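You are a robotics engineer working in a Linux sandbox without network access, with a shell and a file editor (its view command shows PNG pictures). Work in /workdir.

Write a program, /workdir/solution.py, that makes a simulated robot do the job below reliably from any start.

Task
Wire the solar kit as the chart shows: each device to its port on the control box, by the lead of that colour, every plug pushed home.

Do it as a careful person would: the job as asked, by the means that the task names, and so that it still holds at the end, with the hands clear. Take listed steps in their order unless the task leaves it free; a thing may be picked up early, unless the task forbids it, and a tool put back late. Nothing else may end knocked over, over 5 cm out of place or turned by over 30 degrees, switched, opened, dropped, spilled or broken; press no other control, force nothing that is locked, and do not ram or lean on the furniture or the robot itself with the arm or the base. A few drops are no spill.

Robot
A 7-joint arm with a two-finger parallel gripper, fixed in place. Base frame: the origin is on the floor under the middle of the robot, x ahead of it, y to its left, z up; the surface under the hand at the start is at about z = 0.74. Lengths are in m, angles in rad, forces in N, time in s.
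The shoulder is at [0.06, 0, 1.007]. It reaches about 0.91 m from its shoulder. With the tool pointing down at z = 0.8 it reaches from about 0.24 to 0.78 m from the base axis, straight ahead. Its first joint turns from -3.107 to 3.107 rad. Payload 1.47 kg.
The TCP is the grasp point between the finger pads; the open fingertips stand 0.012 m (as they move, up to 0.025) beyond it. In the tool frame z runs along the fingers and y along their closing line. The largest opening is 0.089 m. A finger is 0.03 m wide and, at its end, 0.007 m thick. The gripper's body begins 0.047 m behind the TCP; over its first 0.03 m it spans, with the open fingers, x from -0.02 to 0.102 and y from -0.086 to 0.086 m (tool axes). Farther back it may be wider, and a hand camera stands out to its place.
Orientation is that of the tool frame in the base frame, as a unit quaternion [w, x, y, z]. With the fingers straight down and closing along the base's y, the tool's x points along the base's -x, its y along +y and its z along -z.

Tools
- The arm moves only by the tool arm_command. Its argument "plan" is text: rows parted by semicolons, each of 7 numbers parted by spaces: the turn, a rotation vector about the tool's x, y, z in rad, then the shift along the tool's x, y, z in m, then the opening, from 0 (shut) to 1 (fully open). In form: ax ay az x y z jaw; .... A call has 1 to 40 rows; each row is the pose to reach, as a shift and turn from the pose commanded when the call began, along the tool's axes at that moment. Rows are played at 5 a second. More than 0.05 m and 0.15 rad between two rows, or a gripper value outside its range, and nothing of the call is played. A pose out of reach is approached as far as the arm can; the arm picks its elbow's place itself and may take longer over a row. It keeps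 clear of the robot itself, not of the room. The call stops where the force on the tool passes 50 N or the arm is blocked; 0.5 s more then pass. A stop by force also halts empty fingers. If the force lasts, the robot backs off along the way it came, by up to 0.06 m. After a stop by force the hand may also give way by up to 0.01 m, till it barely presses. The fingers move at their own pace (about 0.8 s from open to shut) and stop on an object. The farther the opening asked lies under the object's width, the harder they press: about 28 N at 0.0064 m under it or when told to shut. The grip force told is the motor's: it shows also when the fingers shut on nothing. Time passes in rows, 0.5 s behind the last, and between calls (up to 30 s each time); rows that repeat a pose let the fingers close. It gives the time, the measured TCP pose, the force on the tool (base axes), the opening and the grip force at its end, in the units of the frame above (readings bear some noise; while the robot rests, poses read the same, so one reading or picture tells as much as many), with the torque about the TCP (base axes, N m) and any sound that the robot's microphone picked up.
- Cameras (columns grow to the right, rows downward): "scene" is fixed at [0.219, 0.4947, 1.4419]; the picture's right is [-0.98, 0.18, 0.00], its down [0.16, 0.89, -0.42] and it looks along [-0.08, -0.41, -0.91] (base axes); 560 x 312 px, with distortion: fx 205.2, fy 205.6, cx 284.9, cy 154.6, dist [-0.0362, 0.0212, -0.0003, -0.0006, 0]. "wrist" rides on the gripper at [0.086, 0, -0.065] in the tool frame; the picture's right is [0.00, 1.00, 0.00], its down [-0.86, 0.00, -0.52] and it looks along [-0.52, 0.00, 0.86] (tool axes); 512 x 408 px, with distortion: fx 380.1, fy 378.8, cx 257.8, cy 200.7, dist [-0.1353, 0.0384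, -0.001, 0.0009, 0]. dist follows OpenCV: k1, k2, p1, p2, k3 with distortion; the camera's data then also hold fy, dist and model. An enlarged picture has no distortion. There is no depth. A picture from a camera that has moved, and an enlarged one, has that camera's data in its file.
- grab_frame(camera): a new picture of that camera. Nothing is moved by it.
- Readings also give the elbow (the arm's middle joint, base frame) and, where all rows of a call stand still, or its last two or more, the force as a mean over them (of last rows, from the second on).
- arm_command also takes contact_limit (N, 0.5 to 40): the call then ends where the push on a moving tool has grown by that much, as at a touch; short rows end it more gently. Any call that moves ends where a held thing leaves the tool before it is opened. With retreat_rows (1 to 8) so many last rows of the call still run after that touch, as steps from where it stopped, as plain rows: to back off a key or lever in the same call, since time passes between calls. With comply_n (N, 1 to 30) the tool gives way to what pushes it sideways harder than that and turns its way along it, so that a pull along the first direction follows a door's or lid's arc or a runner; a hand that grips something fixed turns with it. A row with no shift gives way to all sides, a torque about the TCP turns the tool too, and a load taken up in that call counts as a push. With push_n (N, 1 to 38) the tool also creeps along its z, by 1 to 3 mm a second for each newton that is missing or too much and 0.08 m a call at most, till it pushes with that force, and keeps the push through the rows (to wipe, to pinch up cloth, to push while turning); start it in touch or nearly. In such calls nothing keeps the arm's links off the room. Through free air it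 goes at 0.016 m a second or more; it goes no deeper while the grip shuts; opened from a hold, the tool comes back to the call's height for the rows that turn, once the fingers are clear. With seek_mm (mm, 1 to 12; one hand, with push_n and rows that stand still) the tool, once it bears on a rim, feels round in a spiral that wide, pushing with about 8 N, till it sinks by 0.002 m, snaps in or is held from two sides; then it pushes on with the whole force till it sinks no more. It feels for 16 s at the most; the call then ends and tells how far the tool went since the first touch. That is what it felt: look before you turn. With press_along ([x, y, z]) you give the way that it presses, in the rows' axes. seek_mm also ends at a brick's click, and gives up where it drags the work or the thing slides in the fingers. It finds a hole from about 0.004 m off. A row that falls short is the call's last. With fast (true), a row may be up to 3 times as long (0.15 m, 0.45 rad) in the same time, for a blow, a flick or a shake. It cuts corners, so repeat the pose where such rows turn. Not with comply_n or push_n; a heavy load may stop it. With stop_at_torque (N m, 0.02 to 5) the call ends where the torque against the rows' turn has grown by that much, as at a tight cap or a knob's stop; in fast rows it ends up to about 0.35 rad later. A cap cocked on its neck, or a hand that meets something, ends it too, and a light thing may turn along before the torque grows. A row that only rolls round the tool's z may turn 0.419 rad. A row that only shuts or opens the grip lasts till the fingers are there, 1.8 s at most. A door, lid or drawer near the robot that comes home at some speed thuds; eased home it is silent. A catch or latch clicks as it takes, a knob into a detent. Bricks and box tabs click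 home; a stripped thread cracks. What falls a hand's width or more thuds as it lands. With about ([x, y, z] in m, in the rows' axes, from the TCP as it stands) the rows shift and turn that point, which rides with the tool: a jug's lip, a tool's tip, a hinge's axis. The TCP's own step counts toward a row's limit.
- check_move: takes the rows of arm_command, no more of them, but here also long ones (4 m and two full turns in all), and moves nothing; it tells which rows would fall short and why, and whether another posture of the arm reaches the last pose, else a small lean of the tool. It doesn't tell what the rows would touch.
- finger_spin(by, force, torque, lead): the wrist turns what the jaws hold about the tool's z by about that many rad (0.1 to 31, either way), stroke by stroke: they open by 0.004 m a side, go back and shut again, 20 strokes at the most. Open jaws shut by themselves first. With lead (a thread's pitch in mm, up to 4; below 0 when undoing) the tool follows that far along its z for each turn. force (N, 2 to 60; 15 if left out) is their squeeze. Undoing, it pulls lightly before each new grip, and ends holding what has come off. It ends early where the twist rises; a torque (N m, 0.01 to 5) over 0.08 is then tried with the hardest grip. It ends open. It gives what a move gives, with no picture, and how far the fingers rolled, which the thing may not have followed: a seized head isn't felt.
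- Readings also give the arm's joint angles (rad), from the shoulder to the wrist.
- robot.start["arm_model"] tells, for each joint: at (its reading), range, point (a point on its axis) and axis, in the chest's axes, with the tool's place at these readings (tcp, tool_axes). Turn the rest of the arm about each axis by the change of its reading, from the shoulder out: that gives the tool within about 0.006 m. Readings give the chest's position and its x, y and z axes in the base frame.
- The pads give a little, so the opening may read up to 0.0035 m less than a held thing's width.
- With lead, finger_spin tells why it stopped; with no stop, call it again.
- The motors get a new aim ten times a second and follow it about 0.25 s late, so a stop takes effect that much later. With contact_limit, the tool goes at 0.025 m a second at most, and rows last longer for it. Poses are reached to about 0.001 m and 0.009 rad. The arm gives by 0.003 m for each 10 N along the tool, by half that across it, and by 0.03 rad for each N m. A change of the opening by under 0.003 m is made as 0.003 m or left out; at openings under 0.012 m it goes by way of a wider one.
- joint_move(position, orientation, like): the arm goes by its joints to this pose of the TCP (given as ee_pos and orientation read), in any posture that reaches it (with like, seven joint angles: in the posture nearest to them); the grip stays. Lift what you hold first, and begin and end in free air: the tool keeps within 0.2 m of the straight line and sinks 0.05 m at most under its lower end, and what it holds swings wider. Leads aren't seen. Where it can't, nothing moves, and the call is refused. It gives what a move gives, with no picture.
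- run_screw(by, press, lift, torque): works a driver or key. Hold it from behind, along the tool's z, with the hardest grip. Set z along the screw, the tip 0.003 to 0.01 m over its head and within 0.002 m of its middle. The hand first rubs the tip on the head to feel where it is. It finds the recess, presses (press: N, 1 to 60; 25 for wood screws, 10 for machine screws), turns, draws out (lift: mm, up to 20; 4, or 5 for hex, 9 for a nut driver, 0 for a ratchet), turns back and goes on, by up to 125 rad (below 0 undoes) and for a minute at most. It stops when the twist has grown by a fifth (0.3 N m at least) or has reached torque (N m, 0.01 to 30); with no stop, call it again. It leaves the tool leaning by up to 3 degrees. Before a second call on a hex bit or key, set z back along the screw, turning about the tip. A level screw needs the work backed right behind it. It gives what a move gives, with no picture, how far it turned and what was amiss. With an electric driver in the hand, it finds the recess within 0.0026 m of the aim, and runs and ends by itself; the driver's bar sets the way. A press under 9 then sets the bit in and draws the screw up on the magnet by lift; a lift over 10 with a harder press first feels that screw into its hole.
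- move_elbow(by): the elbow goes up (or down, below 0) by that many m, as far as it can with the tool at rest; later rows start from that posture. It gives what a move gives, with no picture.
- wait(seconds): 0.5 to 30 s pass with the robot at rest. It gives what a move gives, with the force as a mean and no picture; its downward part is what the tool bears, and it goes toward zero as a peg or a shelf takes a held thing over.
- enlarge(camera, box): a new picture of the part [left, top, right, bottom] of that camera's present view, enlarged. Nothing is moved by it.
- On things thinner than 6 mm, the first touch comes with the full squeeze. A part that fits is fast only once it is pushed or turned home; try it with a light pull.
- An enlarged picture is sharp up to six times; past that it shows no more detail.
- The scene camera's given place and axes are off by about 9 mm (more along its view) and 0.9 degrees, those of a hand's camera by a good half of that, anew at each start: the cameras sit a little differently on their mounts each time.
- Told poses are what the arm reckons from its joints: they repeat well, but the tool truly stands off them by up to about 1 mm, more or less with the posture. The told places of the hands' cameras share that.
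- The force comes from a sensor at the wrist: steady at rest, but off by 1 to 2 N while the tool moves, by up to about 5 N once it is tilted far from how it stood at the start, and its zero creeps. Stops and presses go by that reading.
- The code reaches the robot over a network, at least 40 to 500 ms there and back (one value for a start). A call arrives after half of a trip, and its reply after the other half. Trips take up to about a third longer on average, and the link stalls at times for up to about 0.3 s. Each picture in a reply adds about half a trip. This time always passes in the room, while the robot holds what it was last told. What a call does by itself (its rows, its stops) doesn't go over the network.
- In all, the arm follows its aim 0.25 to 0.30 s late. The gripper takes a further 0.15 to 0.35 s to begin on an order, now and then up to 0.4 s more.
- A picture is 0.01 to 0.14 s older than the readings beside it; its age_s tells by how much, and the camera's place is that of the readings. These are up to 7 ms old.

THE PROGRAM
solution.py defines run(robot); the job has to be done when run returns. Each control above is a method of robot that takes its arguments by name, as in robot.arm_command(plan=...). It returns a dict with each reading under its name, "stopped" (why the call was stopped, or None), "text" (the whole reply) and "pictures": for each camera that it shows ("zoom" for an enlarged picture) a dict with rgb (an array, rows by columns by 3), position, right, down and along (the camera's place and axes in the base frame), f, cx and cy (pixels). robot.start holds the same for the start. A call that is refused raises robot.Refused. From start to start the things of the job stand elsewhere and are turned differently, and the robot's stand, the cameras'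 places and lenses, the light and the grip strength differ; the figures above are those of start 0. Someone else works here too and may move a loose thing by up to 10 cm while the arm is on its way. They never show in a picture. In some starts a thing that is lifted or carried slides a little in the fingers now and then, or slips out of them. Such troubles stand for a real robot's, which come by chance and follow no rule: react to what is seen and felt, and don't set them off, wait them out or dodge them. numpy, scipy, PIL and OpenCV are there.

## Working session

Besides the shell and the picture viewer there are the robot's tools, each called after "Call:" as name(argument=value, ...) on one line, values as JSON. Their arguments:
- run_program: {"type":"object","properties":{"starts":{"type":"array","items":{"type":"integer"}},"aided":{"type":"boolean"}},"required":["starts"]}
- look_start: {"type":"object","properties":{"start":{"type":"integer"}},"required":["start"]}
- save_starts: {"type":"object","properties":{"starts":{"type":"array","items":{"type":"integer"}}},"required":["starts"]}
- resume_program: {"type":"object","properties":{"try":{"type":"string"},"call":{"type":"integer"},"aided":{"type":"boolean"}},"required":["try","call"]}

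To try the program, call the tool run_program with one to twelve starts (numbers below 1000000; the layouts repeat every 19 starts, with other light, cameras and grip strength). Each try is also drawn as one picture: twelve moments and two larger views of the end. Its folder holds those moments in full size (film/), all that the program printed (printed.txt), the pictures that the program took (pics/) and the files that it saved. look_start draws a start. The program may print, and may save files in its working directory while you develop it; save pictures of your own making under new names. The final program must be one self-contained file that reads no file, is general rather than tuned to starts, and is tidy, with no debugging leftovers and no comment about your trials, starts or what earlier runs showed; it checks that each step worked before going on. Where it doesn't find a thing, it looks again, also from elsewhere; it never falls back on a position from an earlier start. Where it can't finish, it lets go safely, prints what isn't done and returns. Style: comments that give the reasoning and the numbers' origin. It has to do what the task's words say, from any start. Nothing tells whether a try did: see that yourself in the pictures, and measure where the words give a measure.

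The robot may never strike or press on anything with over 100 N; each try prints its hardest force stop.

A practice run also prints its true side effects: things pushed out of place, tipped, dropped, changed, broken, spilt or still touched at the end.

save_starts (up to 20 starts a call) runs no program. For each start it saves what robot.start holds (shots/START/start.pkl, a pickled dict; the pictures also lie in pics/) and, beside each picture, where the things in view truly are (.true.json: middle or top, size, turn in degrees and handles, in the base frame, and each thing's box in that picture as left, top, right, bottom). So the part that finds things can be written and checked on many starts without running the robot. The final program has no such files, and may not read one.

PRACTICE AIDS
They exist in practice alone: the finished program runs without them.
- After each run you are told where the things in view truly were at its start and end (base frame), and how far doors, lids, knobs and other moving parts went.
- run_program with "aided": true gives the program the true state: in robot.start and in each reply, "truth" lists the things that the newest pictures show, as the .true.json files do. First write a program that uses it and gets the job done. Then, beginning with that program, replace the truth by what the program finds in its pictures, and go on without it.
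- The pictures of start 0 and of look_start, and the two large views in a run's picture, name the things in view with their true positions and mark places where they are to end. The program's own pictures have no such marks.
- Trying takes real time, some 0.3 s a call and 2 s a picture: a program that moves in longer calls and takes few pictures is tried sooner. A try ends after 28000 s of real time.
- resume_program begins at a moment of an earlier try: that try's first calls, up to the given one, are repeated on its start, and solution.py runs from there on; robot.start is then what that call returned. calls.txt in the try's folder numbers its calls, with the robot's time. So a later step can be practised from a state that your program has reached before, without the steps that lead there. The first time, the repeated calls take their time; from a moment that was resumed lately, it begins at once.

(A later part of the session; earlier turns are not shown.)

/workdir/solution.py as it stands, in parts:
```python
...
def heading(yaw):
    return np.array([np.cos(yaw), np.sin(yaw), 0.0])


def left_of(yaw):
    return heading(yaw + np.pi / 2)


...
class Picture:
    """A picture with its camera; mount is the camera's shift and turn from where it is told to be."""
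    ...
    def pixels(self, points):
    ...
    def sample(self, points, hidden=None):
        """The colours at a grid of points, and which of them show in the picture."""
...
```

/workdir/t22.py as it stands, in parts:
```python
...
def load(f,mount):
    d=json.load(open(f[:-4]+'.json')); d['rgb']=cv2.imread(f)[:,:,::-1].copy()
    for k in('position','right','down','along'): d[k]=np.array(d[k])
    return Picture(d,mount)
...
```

Call:
run_program(starts=[30,32,33,34,35,36])

```text
start 30: the program ran to its end; ended at 974 s after 502 calls; force stops 0; side effects: none; picture: runs/039_start30/film.png
truly, at the start (base frame, m): yellow lead middle [0.232, 0.467, 0.742]; yellow plug middle [0.307, 0.35, 0.746], turned -138.0 degrees; yellow plug middle [0.341, 0.38, 0.746], turned -138.0 degrees; red lead middle [0.627, 0.107, 0.742]; red plug middle [0.489, 0.13, 0.746], turned 71.0 degrees; red plug middle [0.504, 0.172, 0.746], turned 71.0 degrees; blue lead middle [0.114, 0.443, 0.742]; blue plug middle [0.19, 0.327, 0.746], turned -137.0 degrees; blue plug middle [0.223, 0.357, 0.746], turned -137.0 degrees; green lead middle [0.333, 0.515, 0.742]; green plug middle [0.396, 0.391, 0.746], turned -144.0 degrees; green plug middle [0.432, 0.417, 0.746], turned -144.0 degrees; white lead middle [0.488, 0.17, 0.744]; white plug middle [0.387, 0.263, 0.745], turned 38.0 degrees; white plug middle [0.423, 0.29, 0.745], turned 38.0 degrees
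truly, at the end (base frame, m): yellow lead middle [0.282, 0.493, 0.762]; yellow plug middle [0.423, 0.502, 0.776], turned -41.0 degrees; yellow plug middle [0.262, 0.643, 0.777], turned -43.0 degrees; red lead middle [0.311, 0.52, 0.756]; red plug middle [0.451, 0.477, 0.776], turned -43.0 degrees; red plug middle [0.347, 0.558, 0.776], turned -43.0 degrees; blue lead middle [0.481, 0.308, 0.769]; blue plug middle [0.478, 0.451, 0.776], turned -43.0 degrees; blue plug middle [0.588, 0.318, 0.777], turned 136.0 degrees; green lead middle [0.565, 0.271, 0.757]; green plug middle [0.506, 0.424, 0.776], turned -42.0 degrees; green plug middle [0.664, 0.24, 0.776], turned 131.0 degrees; white lead middle [0.576, 0.208, 0.751]; white plug middle [0.536, 0.399, 0.776], turned -40.0 degrees; white plug middle [0.757, 0.149, 0.775], turned 134.0 degrees

start 32: the program ran to its end; ended at 1025 s after 420 calls; force stops 0; side effects: none; picture: runs/039_start32/film.png
truly, at the start (base frame, m): yellow lead middle [0.15, 0.53, 0.743]; yellow plug middle [0.214, 0.396, 0.746], turned -148.0 degrees; yellow plug middle [0.239, 0.437, 0.746], turned -152.0 degrees; red lead middle [0.426, 0.059, 0.742]; red plug middle [0.361, 0.182, 0.746], turned 19.0 degrees; red plug middle [0.403, 0.197, 0.746], turned 19.0 degrees; blue lead middle [0.066, 0.39, 0.742]; blue plug middle [0.179, 0.31, 0.746], turned -116.0 degrees; blue plug middle [0.199, 0.35, 0.746], turned -116.0 degrees; green lead middle [0.186, 0.543, 0.743]; green plug middle [0.278, 0.449, 0.747], turned -128.0 degrees; green plug middle [0.316, 0.476, 0.746], turned -121.0 degrees; white lead middle [0.561, 0.236, 0.742]; white plug middle [0.435, 0.283, 0.745], turned 68.0 degrees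; white plug middle [0.452, 0.325, 0.745], turned 68.0 degrees
truly, at the end (base frame, m): yellow lead middle [0.226, 0.446, 0.753]; yellow plug middle [0.379, 0.468, 0.776], turned -41.0 degrees; yellow plug middle [0.227, 0.608, 0.776], turned 135.0 degrees; red lead middle [0.277, 0.485, 0.757]; red plug middle [0.407, 0.444, 0.776], turned -42.0 degrees; red plug middle [0.311, 0.524, 0.777], turned 134.0 degrees; blue lead middle [0.456, 0.284, 0.754]; blue plug middle [0.436, 0.418, 0.776], turned -42.0 degrees; blue plug middle [0.552, 0.283, 0.776], turned -44.0 degrees; green lead middle [0.525, 0.255, 0.762]; green plug middle [0.465, 0.393, 0.776], turned -41.0 degrees; white lead middle [0.567, 0.178, 0.751]; white plug middle [0.495, 0.368, 0.776], turned -37.0 degrees; white plug middle [0.721, 0.112, 0.777], turned 137.0 degrees

start 33: the program ran to its end; ended at 1068 s after 525 calls; force stops 0; side effects: none; picture: runs/039_start33/film.png
truly, at the start (base frame, m): yellow lead middle [0.285, 0.465, 0.742]; yellow plug middle [0.345, 0.341, 0.746], turned -143.0 degrees; yellow plug middle [0.382, 0.363, 0.746], turned -144.0 degrees; red lead middle [0.491, 0.091, 0.742]; red plug middle [0.381, 0.176, 0.746], turned 43.0 degrees; red plug middle [0.414, 0.207, 0.746], turned 43.0 degrees; blue lead middle [0.187, 0.371, 0.742]; blue plug middle [0.289, 0.276, 0.746], turned -124.0 degrees; blue plug middle [0.314, 0.313, 0.746], turned -124.0 degrees; green lead middle [0.178, 0.534, 0.743]; green plug middle [0.261, 0.417, 0.746], turned -136.0 degrees; green plug middle [0.291, 0.457, 0.746], turned -137.0 degrees; white lead middle [0.49, 0.179, 0.742]; white plug middle [0.404, 0.293, 0.745], turned 10.0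 degrees; white plug middle [0.449, 0.3, 0.745], turned 10.0 degrees
truly, at the end (base frame, m): yellow lead middle [0.182, 0.553, 0.75]; yellow plug middle [0.316, 0.534, 0.776], turned -47.0 degrees; yellow plug middle [0.156, 0.678, 0.775], turned -44.0 degrees; red lead middle [0.223, 0.529, 0.772]; red plug middle [0.343, 0.507, 0.776], turned -47.0 degrees; red plug middle [0.24, 0.595, 0.777], turned 136.0 degrees; blue lead middle [0.328, 0.329, 0.754]; blue plug middle [0.481, 0.354, 0.776], turned -46.0 degrees; blue plug middle [0.368, 0.478, 0.776], turned -46.0 degrees; green lead middle [0.4, 0.276, 0.756]; green plug middle [0.395, 0.451, 0.776], turned -46.0 degrees; green plug middle [0.559, 0.276, 0.776], turned 135.0 degrees; white lead middle [0.475, 0.237, 0.753]; white plug middle [0.421, 0.423, 0.776], turned -44.0 degrees; white plug middle [0.651, 0.183, 0.777], turned 136.0 degrees

start 34: the program ran to its end; ended at 1023 s after 525 calls; force stops 0; side effects: none; picture: runs/039_start34/film.png
truly, at the start (base frame, m): yellow lead middle [0.13, 0.578, 0.742]; yellow plug middle [0.211, 0.465, 0.746], turned -135.0 degrees; yellow plug middle [0.243, 0.497, 0.746], turned -135.0 degrees; red lead middle [0.409, 0.167, 0.742]; red plug middle [0.342, 0.289, 0.746], turned 19.0 degrees; red plug middle [0.384, 0.304, 0.746], turned 19.0 degrees; blue lead middle [0.047, 0.481, 0.742]; blue plug middle [0.097, 0.351, 0.746], turned -150.0 degrees; blue plug middle [0.136, 0.373, 0.746], turned -150.0 degrees; green lead middle [0.233, 0.47, 0.743]; green plug middle [0.327, 0.368, 0.746], turned -127.0 degrees; green plug middle [0.354, 0.404, 0.746], turned -127.0 degrees; white lead middle [0.398, 0.257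, 0.746]; white plug middle [0.264, 0.282, 0.745], turned 74.0 degrees; white plug middle [0.276, 0.325, 0.745], turned 74.0 degrees
truly, at the end (base frame, m): yellow lead middle [0.165, 0.52, 0.753]; yellow plug middle [0.324, 0.551, 0.776], turned -48.0 degrees; yellow plug middle [0.156, 0.678, 0.776], turned 137.0 degrees; red lead middle [0.202, 0.552, 0.752]; red plug middle [0.35, 0.524, 0.776], turned -49.0 degrees; red plug middle [0.241, 0.594, 0.776], turned -43.0 degrees; blue lead middle [0.319, 0.353, 0.764]; blue plug middle [0.48, 0.354, 0.776], turned -47.0 degrees; blue plug middle [0.375, 0.495, 0.775], turned -48.0 degrees; green lead middle [0.402, 0.289, 0.763]; green plug middle [0.401, 0.467, 0.776], turned -47.0 degrees; green plug middle [0.559, 0.275, 0.777], turned 132.0 degrees; white lead middle [0.473, 0.248, 0.751]; white plug middle [0.428, 0.438, 0.776], turned -43.0 degrees; white plug middle [0.65, 0.184, 0.776], turned 133.0 degrees

start 35: the program ran to its end; ended at 892 s after 460 calls; force stops 0; side effects: none; picture: runs/039_start35/film.png
truly, at the start (base frame, m): yellow lead middle [0.444, 0.012, 0.742]; yellow plug middle [0.42, -0.125, 0.746], turned 179.0 degrees; yellow plug middle [0.465, -0.126, 0.746], turned 179.0 degrees; red lead middle [0.421, -0.244, 0.743]; red plug middle [0.326, -0.144, 0.746], turned 31.0 degrees; red plug middle [0.363, -0.116, 0.746], turned 34.0 degrees; blue lead middle [0.258, 0.183, 0.742]; blue plug middle [0.283, 0.046, 0.746], turned -160.0 degrees; blue plug middle [0.325, 0.061, 0.746], turned -160.0 degrees; green lead middle [0.525, 0.144, 0.742]; green plug middle [0.487, 0.015, 0.746], turned 163.0 degrees; green plug middle [0.53, 0.002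, 0.746], turned 163.0 degrees; white lead middle [0.438, -0.338, 0.744]; white plug middle [0.46, -0.2, 0.746], turned -18.0 degrees; white plug middle [0.505, -0.216, 0.746], turned -19.0 degrees; control box middle [0.643, -0.058, 0.793], turned -83.0 degrees
truly, at the end (base frame, m): yellow lead middle [0.454, 0.101, 0.762]; yellow plug middle [0.563, 0.009, 0.776], turned -83.0 degrees; yellow plug middle [0.54, 0.219, 0.777], turned -87.0 degrees; red lead middle [0.425, 0.019, 0.756]; red plug middle [0.569, -0.029, 0.776], turned 97.0 degrees; red plug middle [0.54, 0.1, 0.776], turned 90.0 degrees; blue lead middle [0.478, -0.152, 0.756]; blue plug middle [0.573, -0.067, 0.776], turned -82.0 degrees; green lead middle [0.52, -0.26, 0.766]; green plug middle [0.54, -0.35, 0.776], turned -89.0 degrees; green plug middle [0.579, -0.105, 0.776], turned 98.0 degrees; white lead middle [0.502, -0.319, 0.758]; white plug middle [0.583, -0.143, 0.776], turned -80.0 degrees; white plug middle [0.54, -0.479, 0.776], turned -91.0 degrees

start 36: the program ran to its end; ended at 967 s after 492 calls; force stops 0; side effects: none; picture: runs/039_start36/film.png
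truly, at the start (base frame, m): yellow lead middle [0.103, 0.541, 0.742]; yellow plug middle [0.19, 0.432, 0.746], turned -132.0 degrees; yellow plug middle [0.22, 0.466, 0.746], turned -132.0 degrees; red lead middle [0.433, 0.102, 0.743]; red plug middle [0.323, 0.194, 0.746], turned 45.0 degrees; red plug middle [0.352, 0.209, 0.747], turned 44.0 degrees; blue lead middle [0.048, 0.398, 0.742]; blue plug middle [0.17, 0.33, 0.746], turned -109.0 degrees; blue plug middle [0.185, 0.373, 0.746], turned -109.0 degrees; green lead middle [0.275, 0.541, 0.742]; green plug middle [0.331, 0.421, 0.746], turned -159.0 degrees; green plug middle [0.373, 0.438, 0.746], turned -159.0 degrees; white lead middle [0.422, 0.18, 0.743]; white plug middle [0.362, 0.301, 0.745], turned 22.0 degrees; white plug middle [0.392, 0.318, 0.745], turned 16.0 degrees
truly, at the end (base frame, m): yellow lead middle [0.185, 0.51, 0.752]; yellow plug middle [0.35, 0.488, 0.776], turned -39.0 degrees; yellow plug middle [0.19, 0.643, 0.775], turned 136.0 degrees; red lead middle [0.247, 0.491, 0.754]; red plug middle [0.38, 0.464, 0.776], turned -38.0 degrees; red plug middle [0.276, 0.559, 0.776], turned 136.0 degrees; blue lead middle [0.412, 0.295, 0.76]; blue plug middle [0.41, 0.441, 0.776], turned -39.0 degrees; blue plug middle [0.516, 0.319, 0.777], turned -46.0 degrees; green lead middle [0.468, 0.277, 0.763]; green plug middle [0.44, 0.417, 0.776], turned -38.0 degrees; green plug middle [0.594, 0.241, 0.777], turned 134.0 degrees; white lead middle [0.55, 0.244, 0.762]; white plug middle [0.47, 0.394, 0.776], turned -36.0 degrees; white plug middle [0.686, 0.149, 0.776], turned -45.0 degrees
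```

```bash
cd /workdir; cp solution.py solution_039.py; rm -rf src_039; cp -r src src_039; python3 sm.py runs/039_* 2>&1 | cut -c1-420 | head -60; grep -h -E "END|NOTE|DOUBT|BOX" runs/039_*/log.txt | head -30
```

```text
== runs/039_start30
Traceback (most recent call last):
  File "/workdir/sm.py", line 5, in <module>
    for l in open(f'/workdir/runs/{r}/log.txt'):
             ~~~~^^^^^^^^^^^^^^^^^^^^^^^^^^^^^^
FileNotFoundError: [Errno 2] No such file or directory: '/workdir/runs/runs/039_start30/log.txt'
END [] real 1913
END [] real 1880
END [] real 2062
END [] real 2132
DOUBT tube lamp
END [] real 1928
NOTE missing devices
END [] real 1883
```

```bash
cd /workdir && python3 sm.py 039_start30 039_start32 039_start33 039_start34 039_start35 039_start36 2>&1 | cut -c1-200 | head -110; ls -l --time-style=full-iso runs/039_*/log.txt | awk '{print $7,$9}'
```

```text
== 039_start30
28 IN g(-10,2)FAN: home F10; 63 body g(-19,-33):; 81 IN g(-9,-32)fan: home F8; 114 IN y(-19,5)SOLAR: home F11; 151 IN w(-20,-7)USB: home F11; 189 IN w(-23,-33)radio: home F14; 224 IN b(-29,12)LAMP 2: 
== 039_start32
32 IN w(-10,-9)USB: home F13; 69 IN w(-15,-33)radio: home F13; 105 IN r(-22,-11)LAMP 1: home F8; 141 IN r(-18,33)round: home F10; 174 IN b(-26,11)LAMP 2: home F14; 212 IN b(-14,-31)tube: home F30; 254
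== 039_start33
30 IN g(-13,3)FAN: home F8; 68 IN g(-6,-36)fan: home F13 REF; 106 IN y(-12,-8)SOLAR: home F8; 143 IN w(-11,-16)USB: home F10; 180 rake w(-3,-33):; 196 IN w(-10,-37)radio: home F35; 243 IN b(-16,-8)LAM
== 039_start34
30 IN w(-22,-7)USB: home F13; 68 IN w(-15,-37)radio: home F18; 108 IN r(-17,-13)LAMP 1: home F10; 146 IN r(-16,25)round: home F13; 183 IN b(-25,8)LAMP 2: home F18; 224 body b(-12,-34):; 243 IN b(-15,-
== 039_start35
28 IN w(-10,-13)USB: home F13; 67 IN w(-8,-29)radio: home F18; 109 rake g(-7,8):; 118 body g(-7,9):; 139 IN r(-23,-8)LAMP 1: home F8; 175 IN r(-8,25)round: home F12; 210 IN g(-24,-1)FAN: home F11; 249
== 039_start36
30 IN w(-14,-7)USB: home F12; 70 IN w(-13,-35)radio: home F12; 108 rake g(-7,4): REF REF REF; 127 IN g(-10,5)FAN: home F9; 164 IN g(-11,-35)fan: home F19; 202 IN y(-17,15)SOLAR: home F16; 241 IN y(-14
04:09:31.944983670 runs/039_start30/log.txt
04:08:44.708981678 runs/039_start32/log.txt
04:11:46.444989343 runs/039_start33/log.txt
04:12:54.957692127 runs/039_start34/log.txt
04:09:47.552984329 runs/039_start35/log.txt
04:08:47.524981797 runs/039_start36/log.txt
```

```bash
cd /workdir && python3 sm.py 039_start30 039_start32 039_start33 039_start34 039_start35 039_start36 2>&1 | cut -c180-700; grep -h check runs/039_*/log.txt | awk '{printf "%s ", substr($NF,1,7)}'; grep -h "stop:" runs/039_*/log.txt | cut -c1-130 | head -20
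```

```text
 IN b(-29,12)LAMP 2: home F9; 260 body b(-19,-29):; 277 IN b(-24,-19)tube: home F26; 316 drag y(-15,30): op2.7; 334 IN r(-21,-24)LAMP 1: home F12; 372 IN r(-20,28)round: home F15; 409 drag y(-18,22):; 428 drag y(-15,14):; 447 IN y(-15,9)panel: home F11 | check radio -0.003597285273628 | check tube lamp -0.00219144204 | check USB port -0.003797634695; END [] real 1913

1)tube: home F30; 254 IN g(-9,13)FAN: home F11; 291 IN g(-13,-33)fan: home F21; 329 IN y(-17,14)SOLAR: home F8; 366 IN y(-17,31)panel: home F10 | check radio -0.002816241523242 | check USB port -0.002906501811; END [] real 1880

; 243 IN b(-16,-8)LAMP 2: home F21; 284 IN b(-23,-12)tube: home F10; 317 drag y(-19,6): STOP(force) low7.1; 330 drag y(-16,30): op2.7; 349 drag y(-14,23):; 368 IN y(-16,14)panel: home F19; 408 IN r(-21,-22)LAMP 1: home F14; 447 body r(-12,28):; 465 IN r(-14,30)round: home F16 | check radio -0.003615022024002 REF | check FAN port 0.0020097285836 | check LAMP 2 port 0.0026423826 | check SOLAR port 0.00231485680 | check round lamp -0.0016607904 | check solar panel 0.0021655442; END [] real 2062

-34):; 243 IN b(-15,-32)tube: home F12; 278 IN g(-11,-6)FAN: STOP(force); 299 IN y(-13,9)SOLAR: home F10; 337 body y(-14,29):; 355 IN y(-14,32)panel: home F21; 396 IN g(-14,4)FAN: missed F14 missed F15 home F13; 470 IN g(-19,-32)fan: home F13 | check radio -0.002119198130630 REF | check FAN port -0.001629968976; END [] real 2132

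-1)FAN: home F11; 249 IN g(-12,-30)fan: low4.3 home F8; 285 IN y(-14,-6)SOLAR: home F9; 322 IN y(-13,30)panel: home F17; 360 IN b(-27,12)LAMP 2: home F13; 399 IN b(-13,-26)tube: DOUBT tube lamp home F21 | check radio -0.003607647856706 | check USB port -0.003278788240 | check SOLAR port 0.00171856569; END [] real 1928

ome F16; 241 IN y(-14,31)panel: home F18; 282 IN b(-25,9)LAMP 2: thud 290 STOP(stopped in row 4: the held thing left the to); 299 IN b(-25,11)LAMP 2: home F13; 338 IN b(-17,-34)tube: home F29; 380 IN r(-28,-15)LAMP 1: home F11; 418 body r(-14,28):; 436 IN r(-17,29)round: home F15 | check USB port -0.001843785706 | check SOLAR port 0.00161453001 | check solar panel 0.0026227078; END [] real 1883
-0.0035 -0.0001 -0.0021 -0.0037 0.00094 0.00033 -0.0001 0.00037 -0.0005 0.00048 -0.0028 -0.0006 -0.0006 -0.0029 0.00017 0.00092 0.00082 0.00014 -0.0014 0.00039 -0.0036 0.00040 -0.0006 7.63613 0.00200 0.00264 0.00101 0.00231 -0.0016 0.00216 -0.0021 0.00031 -0.0006 -0.0013 -0.0016 0.00073 -0.0001 0.00030 0.00105 0.00118 -0.0036 -0.0003 -0.0013 -0.0032 -0.0007 -0.0002 -0.0003 0.00171 0.00027 -9.4222 -0.0010 0.00042 -0.0011 -0.0018 0.00074 -0.0001 0.00054 0.00161 0.00068 0.00262       stop: stopped in row 7: the force on the tool changed by as much as was aske [-0.0003  0.0005  0.0034] [-0.3 -0.6  0.7]
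      stop: stopped in row 7: the force on the tool changed by as much as was aske [-0.0004  0.0006  0.0033] [ 0.3 -0.2  0.3]
      stop: stopped in row 7: the force on the tool changed by as much as was aske [0.0002 0.0003 0.0035] [0.5 0.2 0.7]
      stop: stopped in row 7: the force on the tool changed by as much as was aske [0.0001 0.0002 0.0033] [0.3 0.6 0. ]
      stop: stopped in row 7: the force on the tool changed by as much as was aske [-0.0001  0.0007  0.0033] [0.1 0.1 0.6]
      stop: stopped in row 7: the force on the tool changed by as much as was aske [0.001  0.0001 0.0033] [0.4 0.3 0.4]
      stop: stopped in row 7: the force on the tool changed by as much as was aske [-0.0002  0.0007  0.0034] [0.6 0.4 0. ]
      stop: stopped in row 7: the force on the tool changed by as much as was aske [-0.0001  0.0013  0.0036] [ 0.7  0.2 -0.1]
      stop: stopped in row 7: the force on the tool changed by as much as was aske [-0.0004  0.0005  0.0037] [0.4 0.1 0. ]
      stop: stopped in row 7: the force on the tool changed by as much as was aske [-0.0002  0.0007  0.0034] [ 0.8  0.3 -0.1]
      stop: stopped in row 7: the force on the tool changed by as much as was aske [0.0004 0.0002 0.0036] [1.  0.1 0. ]
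      stop: stopped in row 7: the force on the tool changed by as much as was aske [0.0006 0.0001 0.0033] [ 0.6  0.8 -0.3]
      stop: stopped in row 7: the force on the tool changed by as much as was aske [-0.0002  0.0001  0.0035] [ 0.  -0.4  1.5]
      stop: stopped in row 7: the force on the tool changed by as much as was aske [ 0.0002 -0.0003  0.0032] [-0.2  0.1 -0.4]
      stop: stopped in row 7: the force on the tool changed by as much as was aske [ 0.0002 -0.0002  0.0033] [ 0.  -0.8  1. ]
      stop: stopped in row 7: the force on the tool changed by as much as was aske [ 0.0009 -0.0001  0.0033] [ 0.2 -0.3  1.2]
      stop: stopped in row 7: the force on the tool changed by as much as was aske [0.0003 0.0005 0.0033] [-0.7  0.7 -0.5]
      stop: stopped in row 7: the force on the tool changed by as much as was aske [-0.0001 -0.0004  0.0033] [-0.5  0.4 -0.1]
      stop: stopped in row 7: the force on the tool changed by as much as was aske [ 0.0006 -0.0005  0.0035] [-0.5  0.5 -0.7]
      stop: stopped in row 7: the force on the tool changed by as much as was aske [ 0.0004 -0.0007  0.003 ] [-0.6  1.1  0.3]
```

View /workdir/runs/039_start34/film.png

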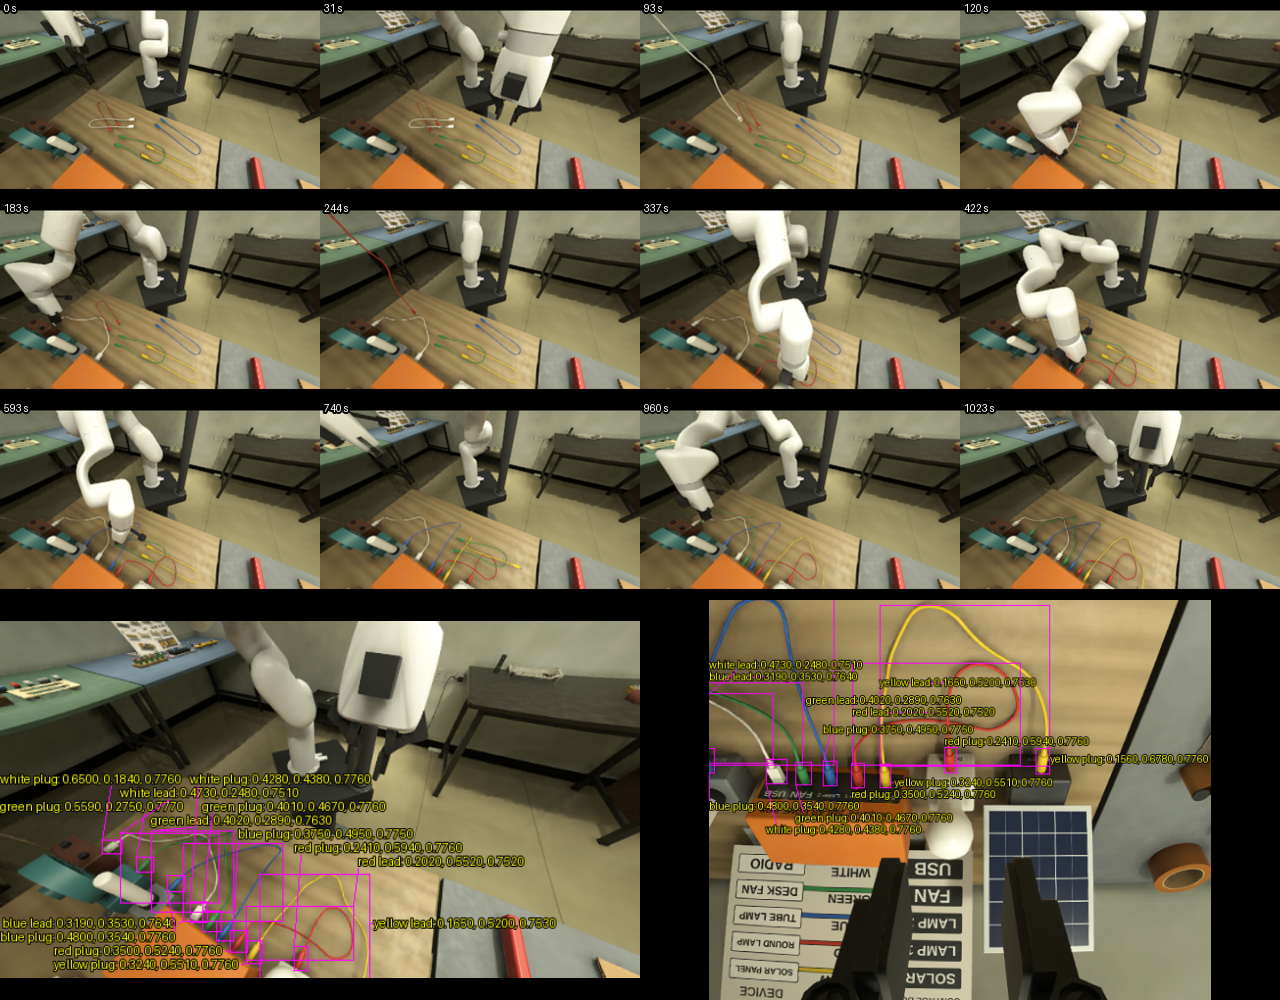

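```bash
cd /workdir && cat > t30.py <<'EOF'
import glob,json,re,cv2,numpy as np,os,pickle
import solution as S
best={}
for d in sorted(glob.glob('runs/*_start*')):
    n=int(d.split('start')[1]); st=sorted(glob.glob(d+'/state_*.pkl'))
    if not st: continue
    best[n%19]=(d,st[0])
tiles=[]
for L in range(19):
    if L not in best: tiles.append(np.zeros((200,300,3),np.uint8)); continue
    d,st=best[L]; K=pickle.load(open(st,'rb')); c=K['origin']+S.heading(K['yaw'])*0.26-S.left_of(K['yaw'])*0.03; c[2]=0.9
    a,b=np.meshgrid(np.linspace(0.21,-0.21,300),np.linspace(0.14,-0.14,200)); G=c+a[...,None]*S.left_of(K['yaw'])+b[...,None]*(S.UP*0.96+S.heading(K['yaw'])*0.26)
    top=(-1,None)
    for j in glob.glob(d+'/pics/*wrist.json'):
        D=json.load(open(j)); D['rgb']=np.zeros((408,512,3),np.uint8); P=S.Picture(D); uv=P.pixels(G[::20,::20])
        ok=((uv>0)&(uv<(512,408))).all(-1)&((G[::20,::20]-P.c)@P.R[:,2]>0.05); s=ok.mean()-0.3*abs(P.R[:,2]@S.UP)
        if s>top[0]: top=(s,j,D)
    D=top[2]; D['rgb']=cv2.imread(top[1][:-4]+'png'); t=np.clip(S.Picture(D).sample(G)[0],0,255).astype(np.uint8)
    cv2.putText(t,str(L),(2,14),0,0.5,(0,0,255),2); tiles.append(t)
tiles.append(tiles[0]*0)
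cv2.imwrite('v/a.png',np.vstack([np.hstack(tiles[i:i+5]) for i in range(0,20,5)])); print(sorted(best))
EOF
python3 t30.py
```

```text
[0, 1, 2, 3, 4, 5, 6, 7, 8, 9, 10, 11, 12, 13, 14, 15, 16, 17]
```

View /workdir/v/a.png

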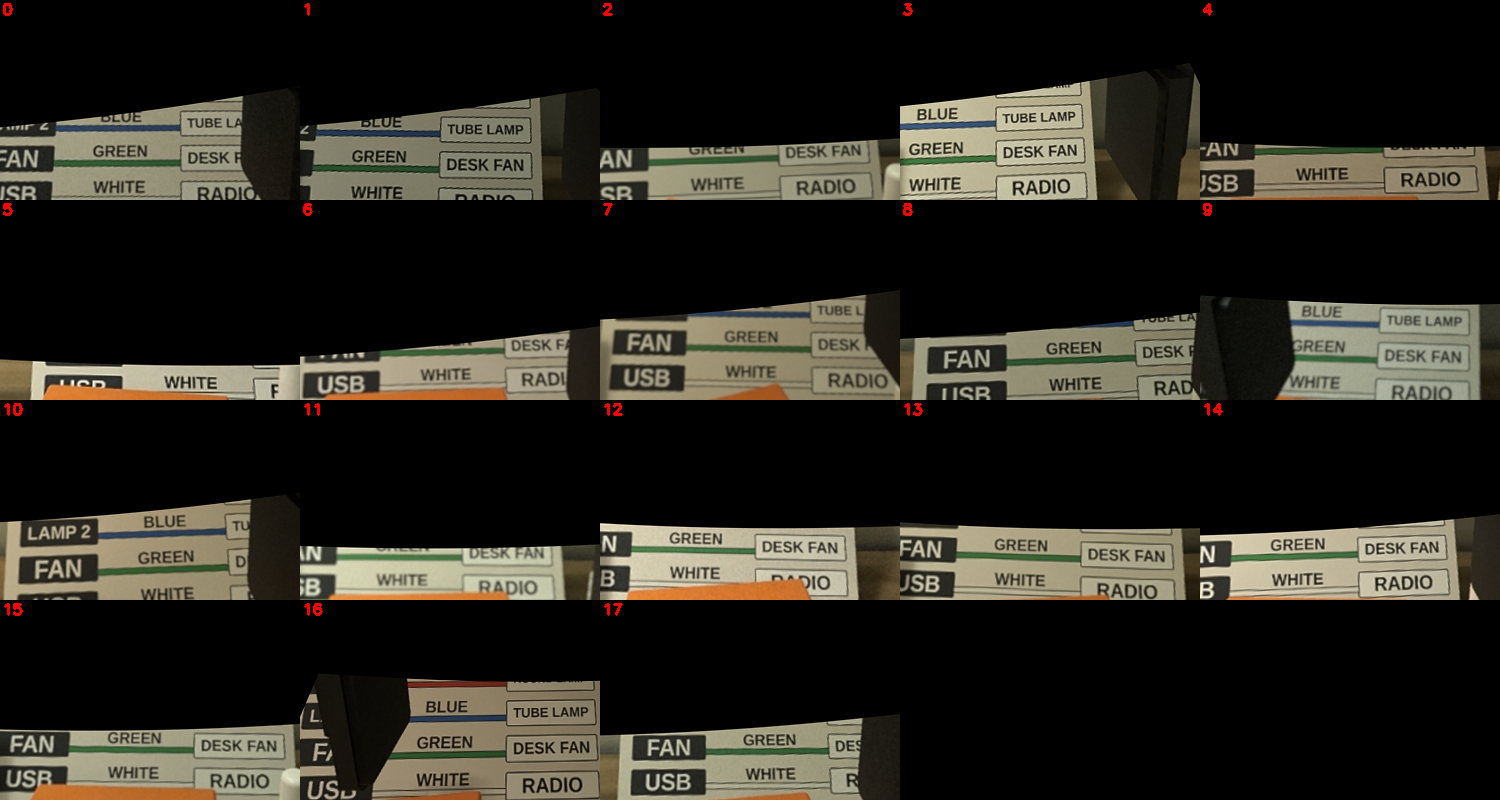

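```bash
cd /workdir && sed -i 's/s=ok.mean()-0.3\*abs(P.R\[:,2\]@S.UP)/s=ok[1:7].mean()+0.01*(P.c[2])/; s/c\[2\]=0.9$/c[2]=0.92/' t30.py && python3 t30.py
```

```text
[0, 1, 2, 3, 4, 5, 6, 7, 8, 9, 10, 11, 12, 13, 14, 15, 16, 17]
```

View /workdir/v/a.png

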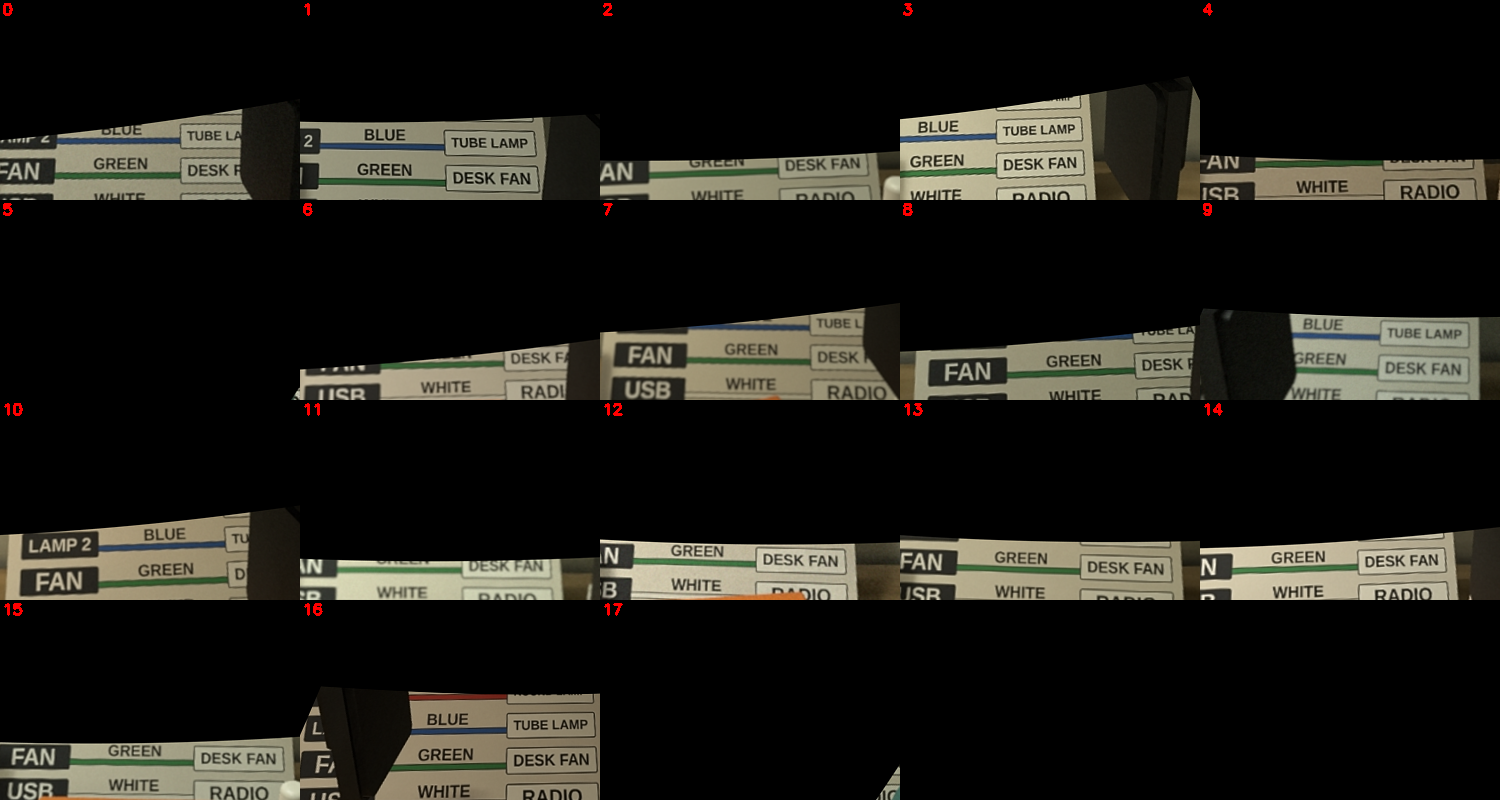

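```bash
cd /workdir && cat > t31.py <<'EOF'
import glob,cv2,numpy as np
best={}
for d in sorted(glob.glob('runs/*_start*')):
    if len(glob.glob(d+'/state_*.pkl'))>5: best[int(d.split('start')[1])%19]=d
T=[]
for L,d in sorted(best.items()):
    im=cv2.imread(d+'/film.png'); t=cv2.resize(im[-230:,705:1215][::-1,::-1],(375,170),interpolation=cv2.INTER_AREA); cv2.putText(t,str(L),(2,14),0,0.5,(0,0,255),2); T.append(t)
T+= [T[0]*0]*(-len(T)%4)
cv2.imwrite('v/a.png',np.vstack([np.hstack(T[i:i+4]) for i in range(0,len(T),4)]))
EOF
python3 t31.py
```

```text
(no output)
```

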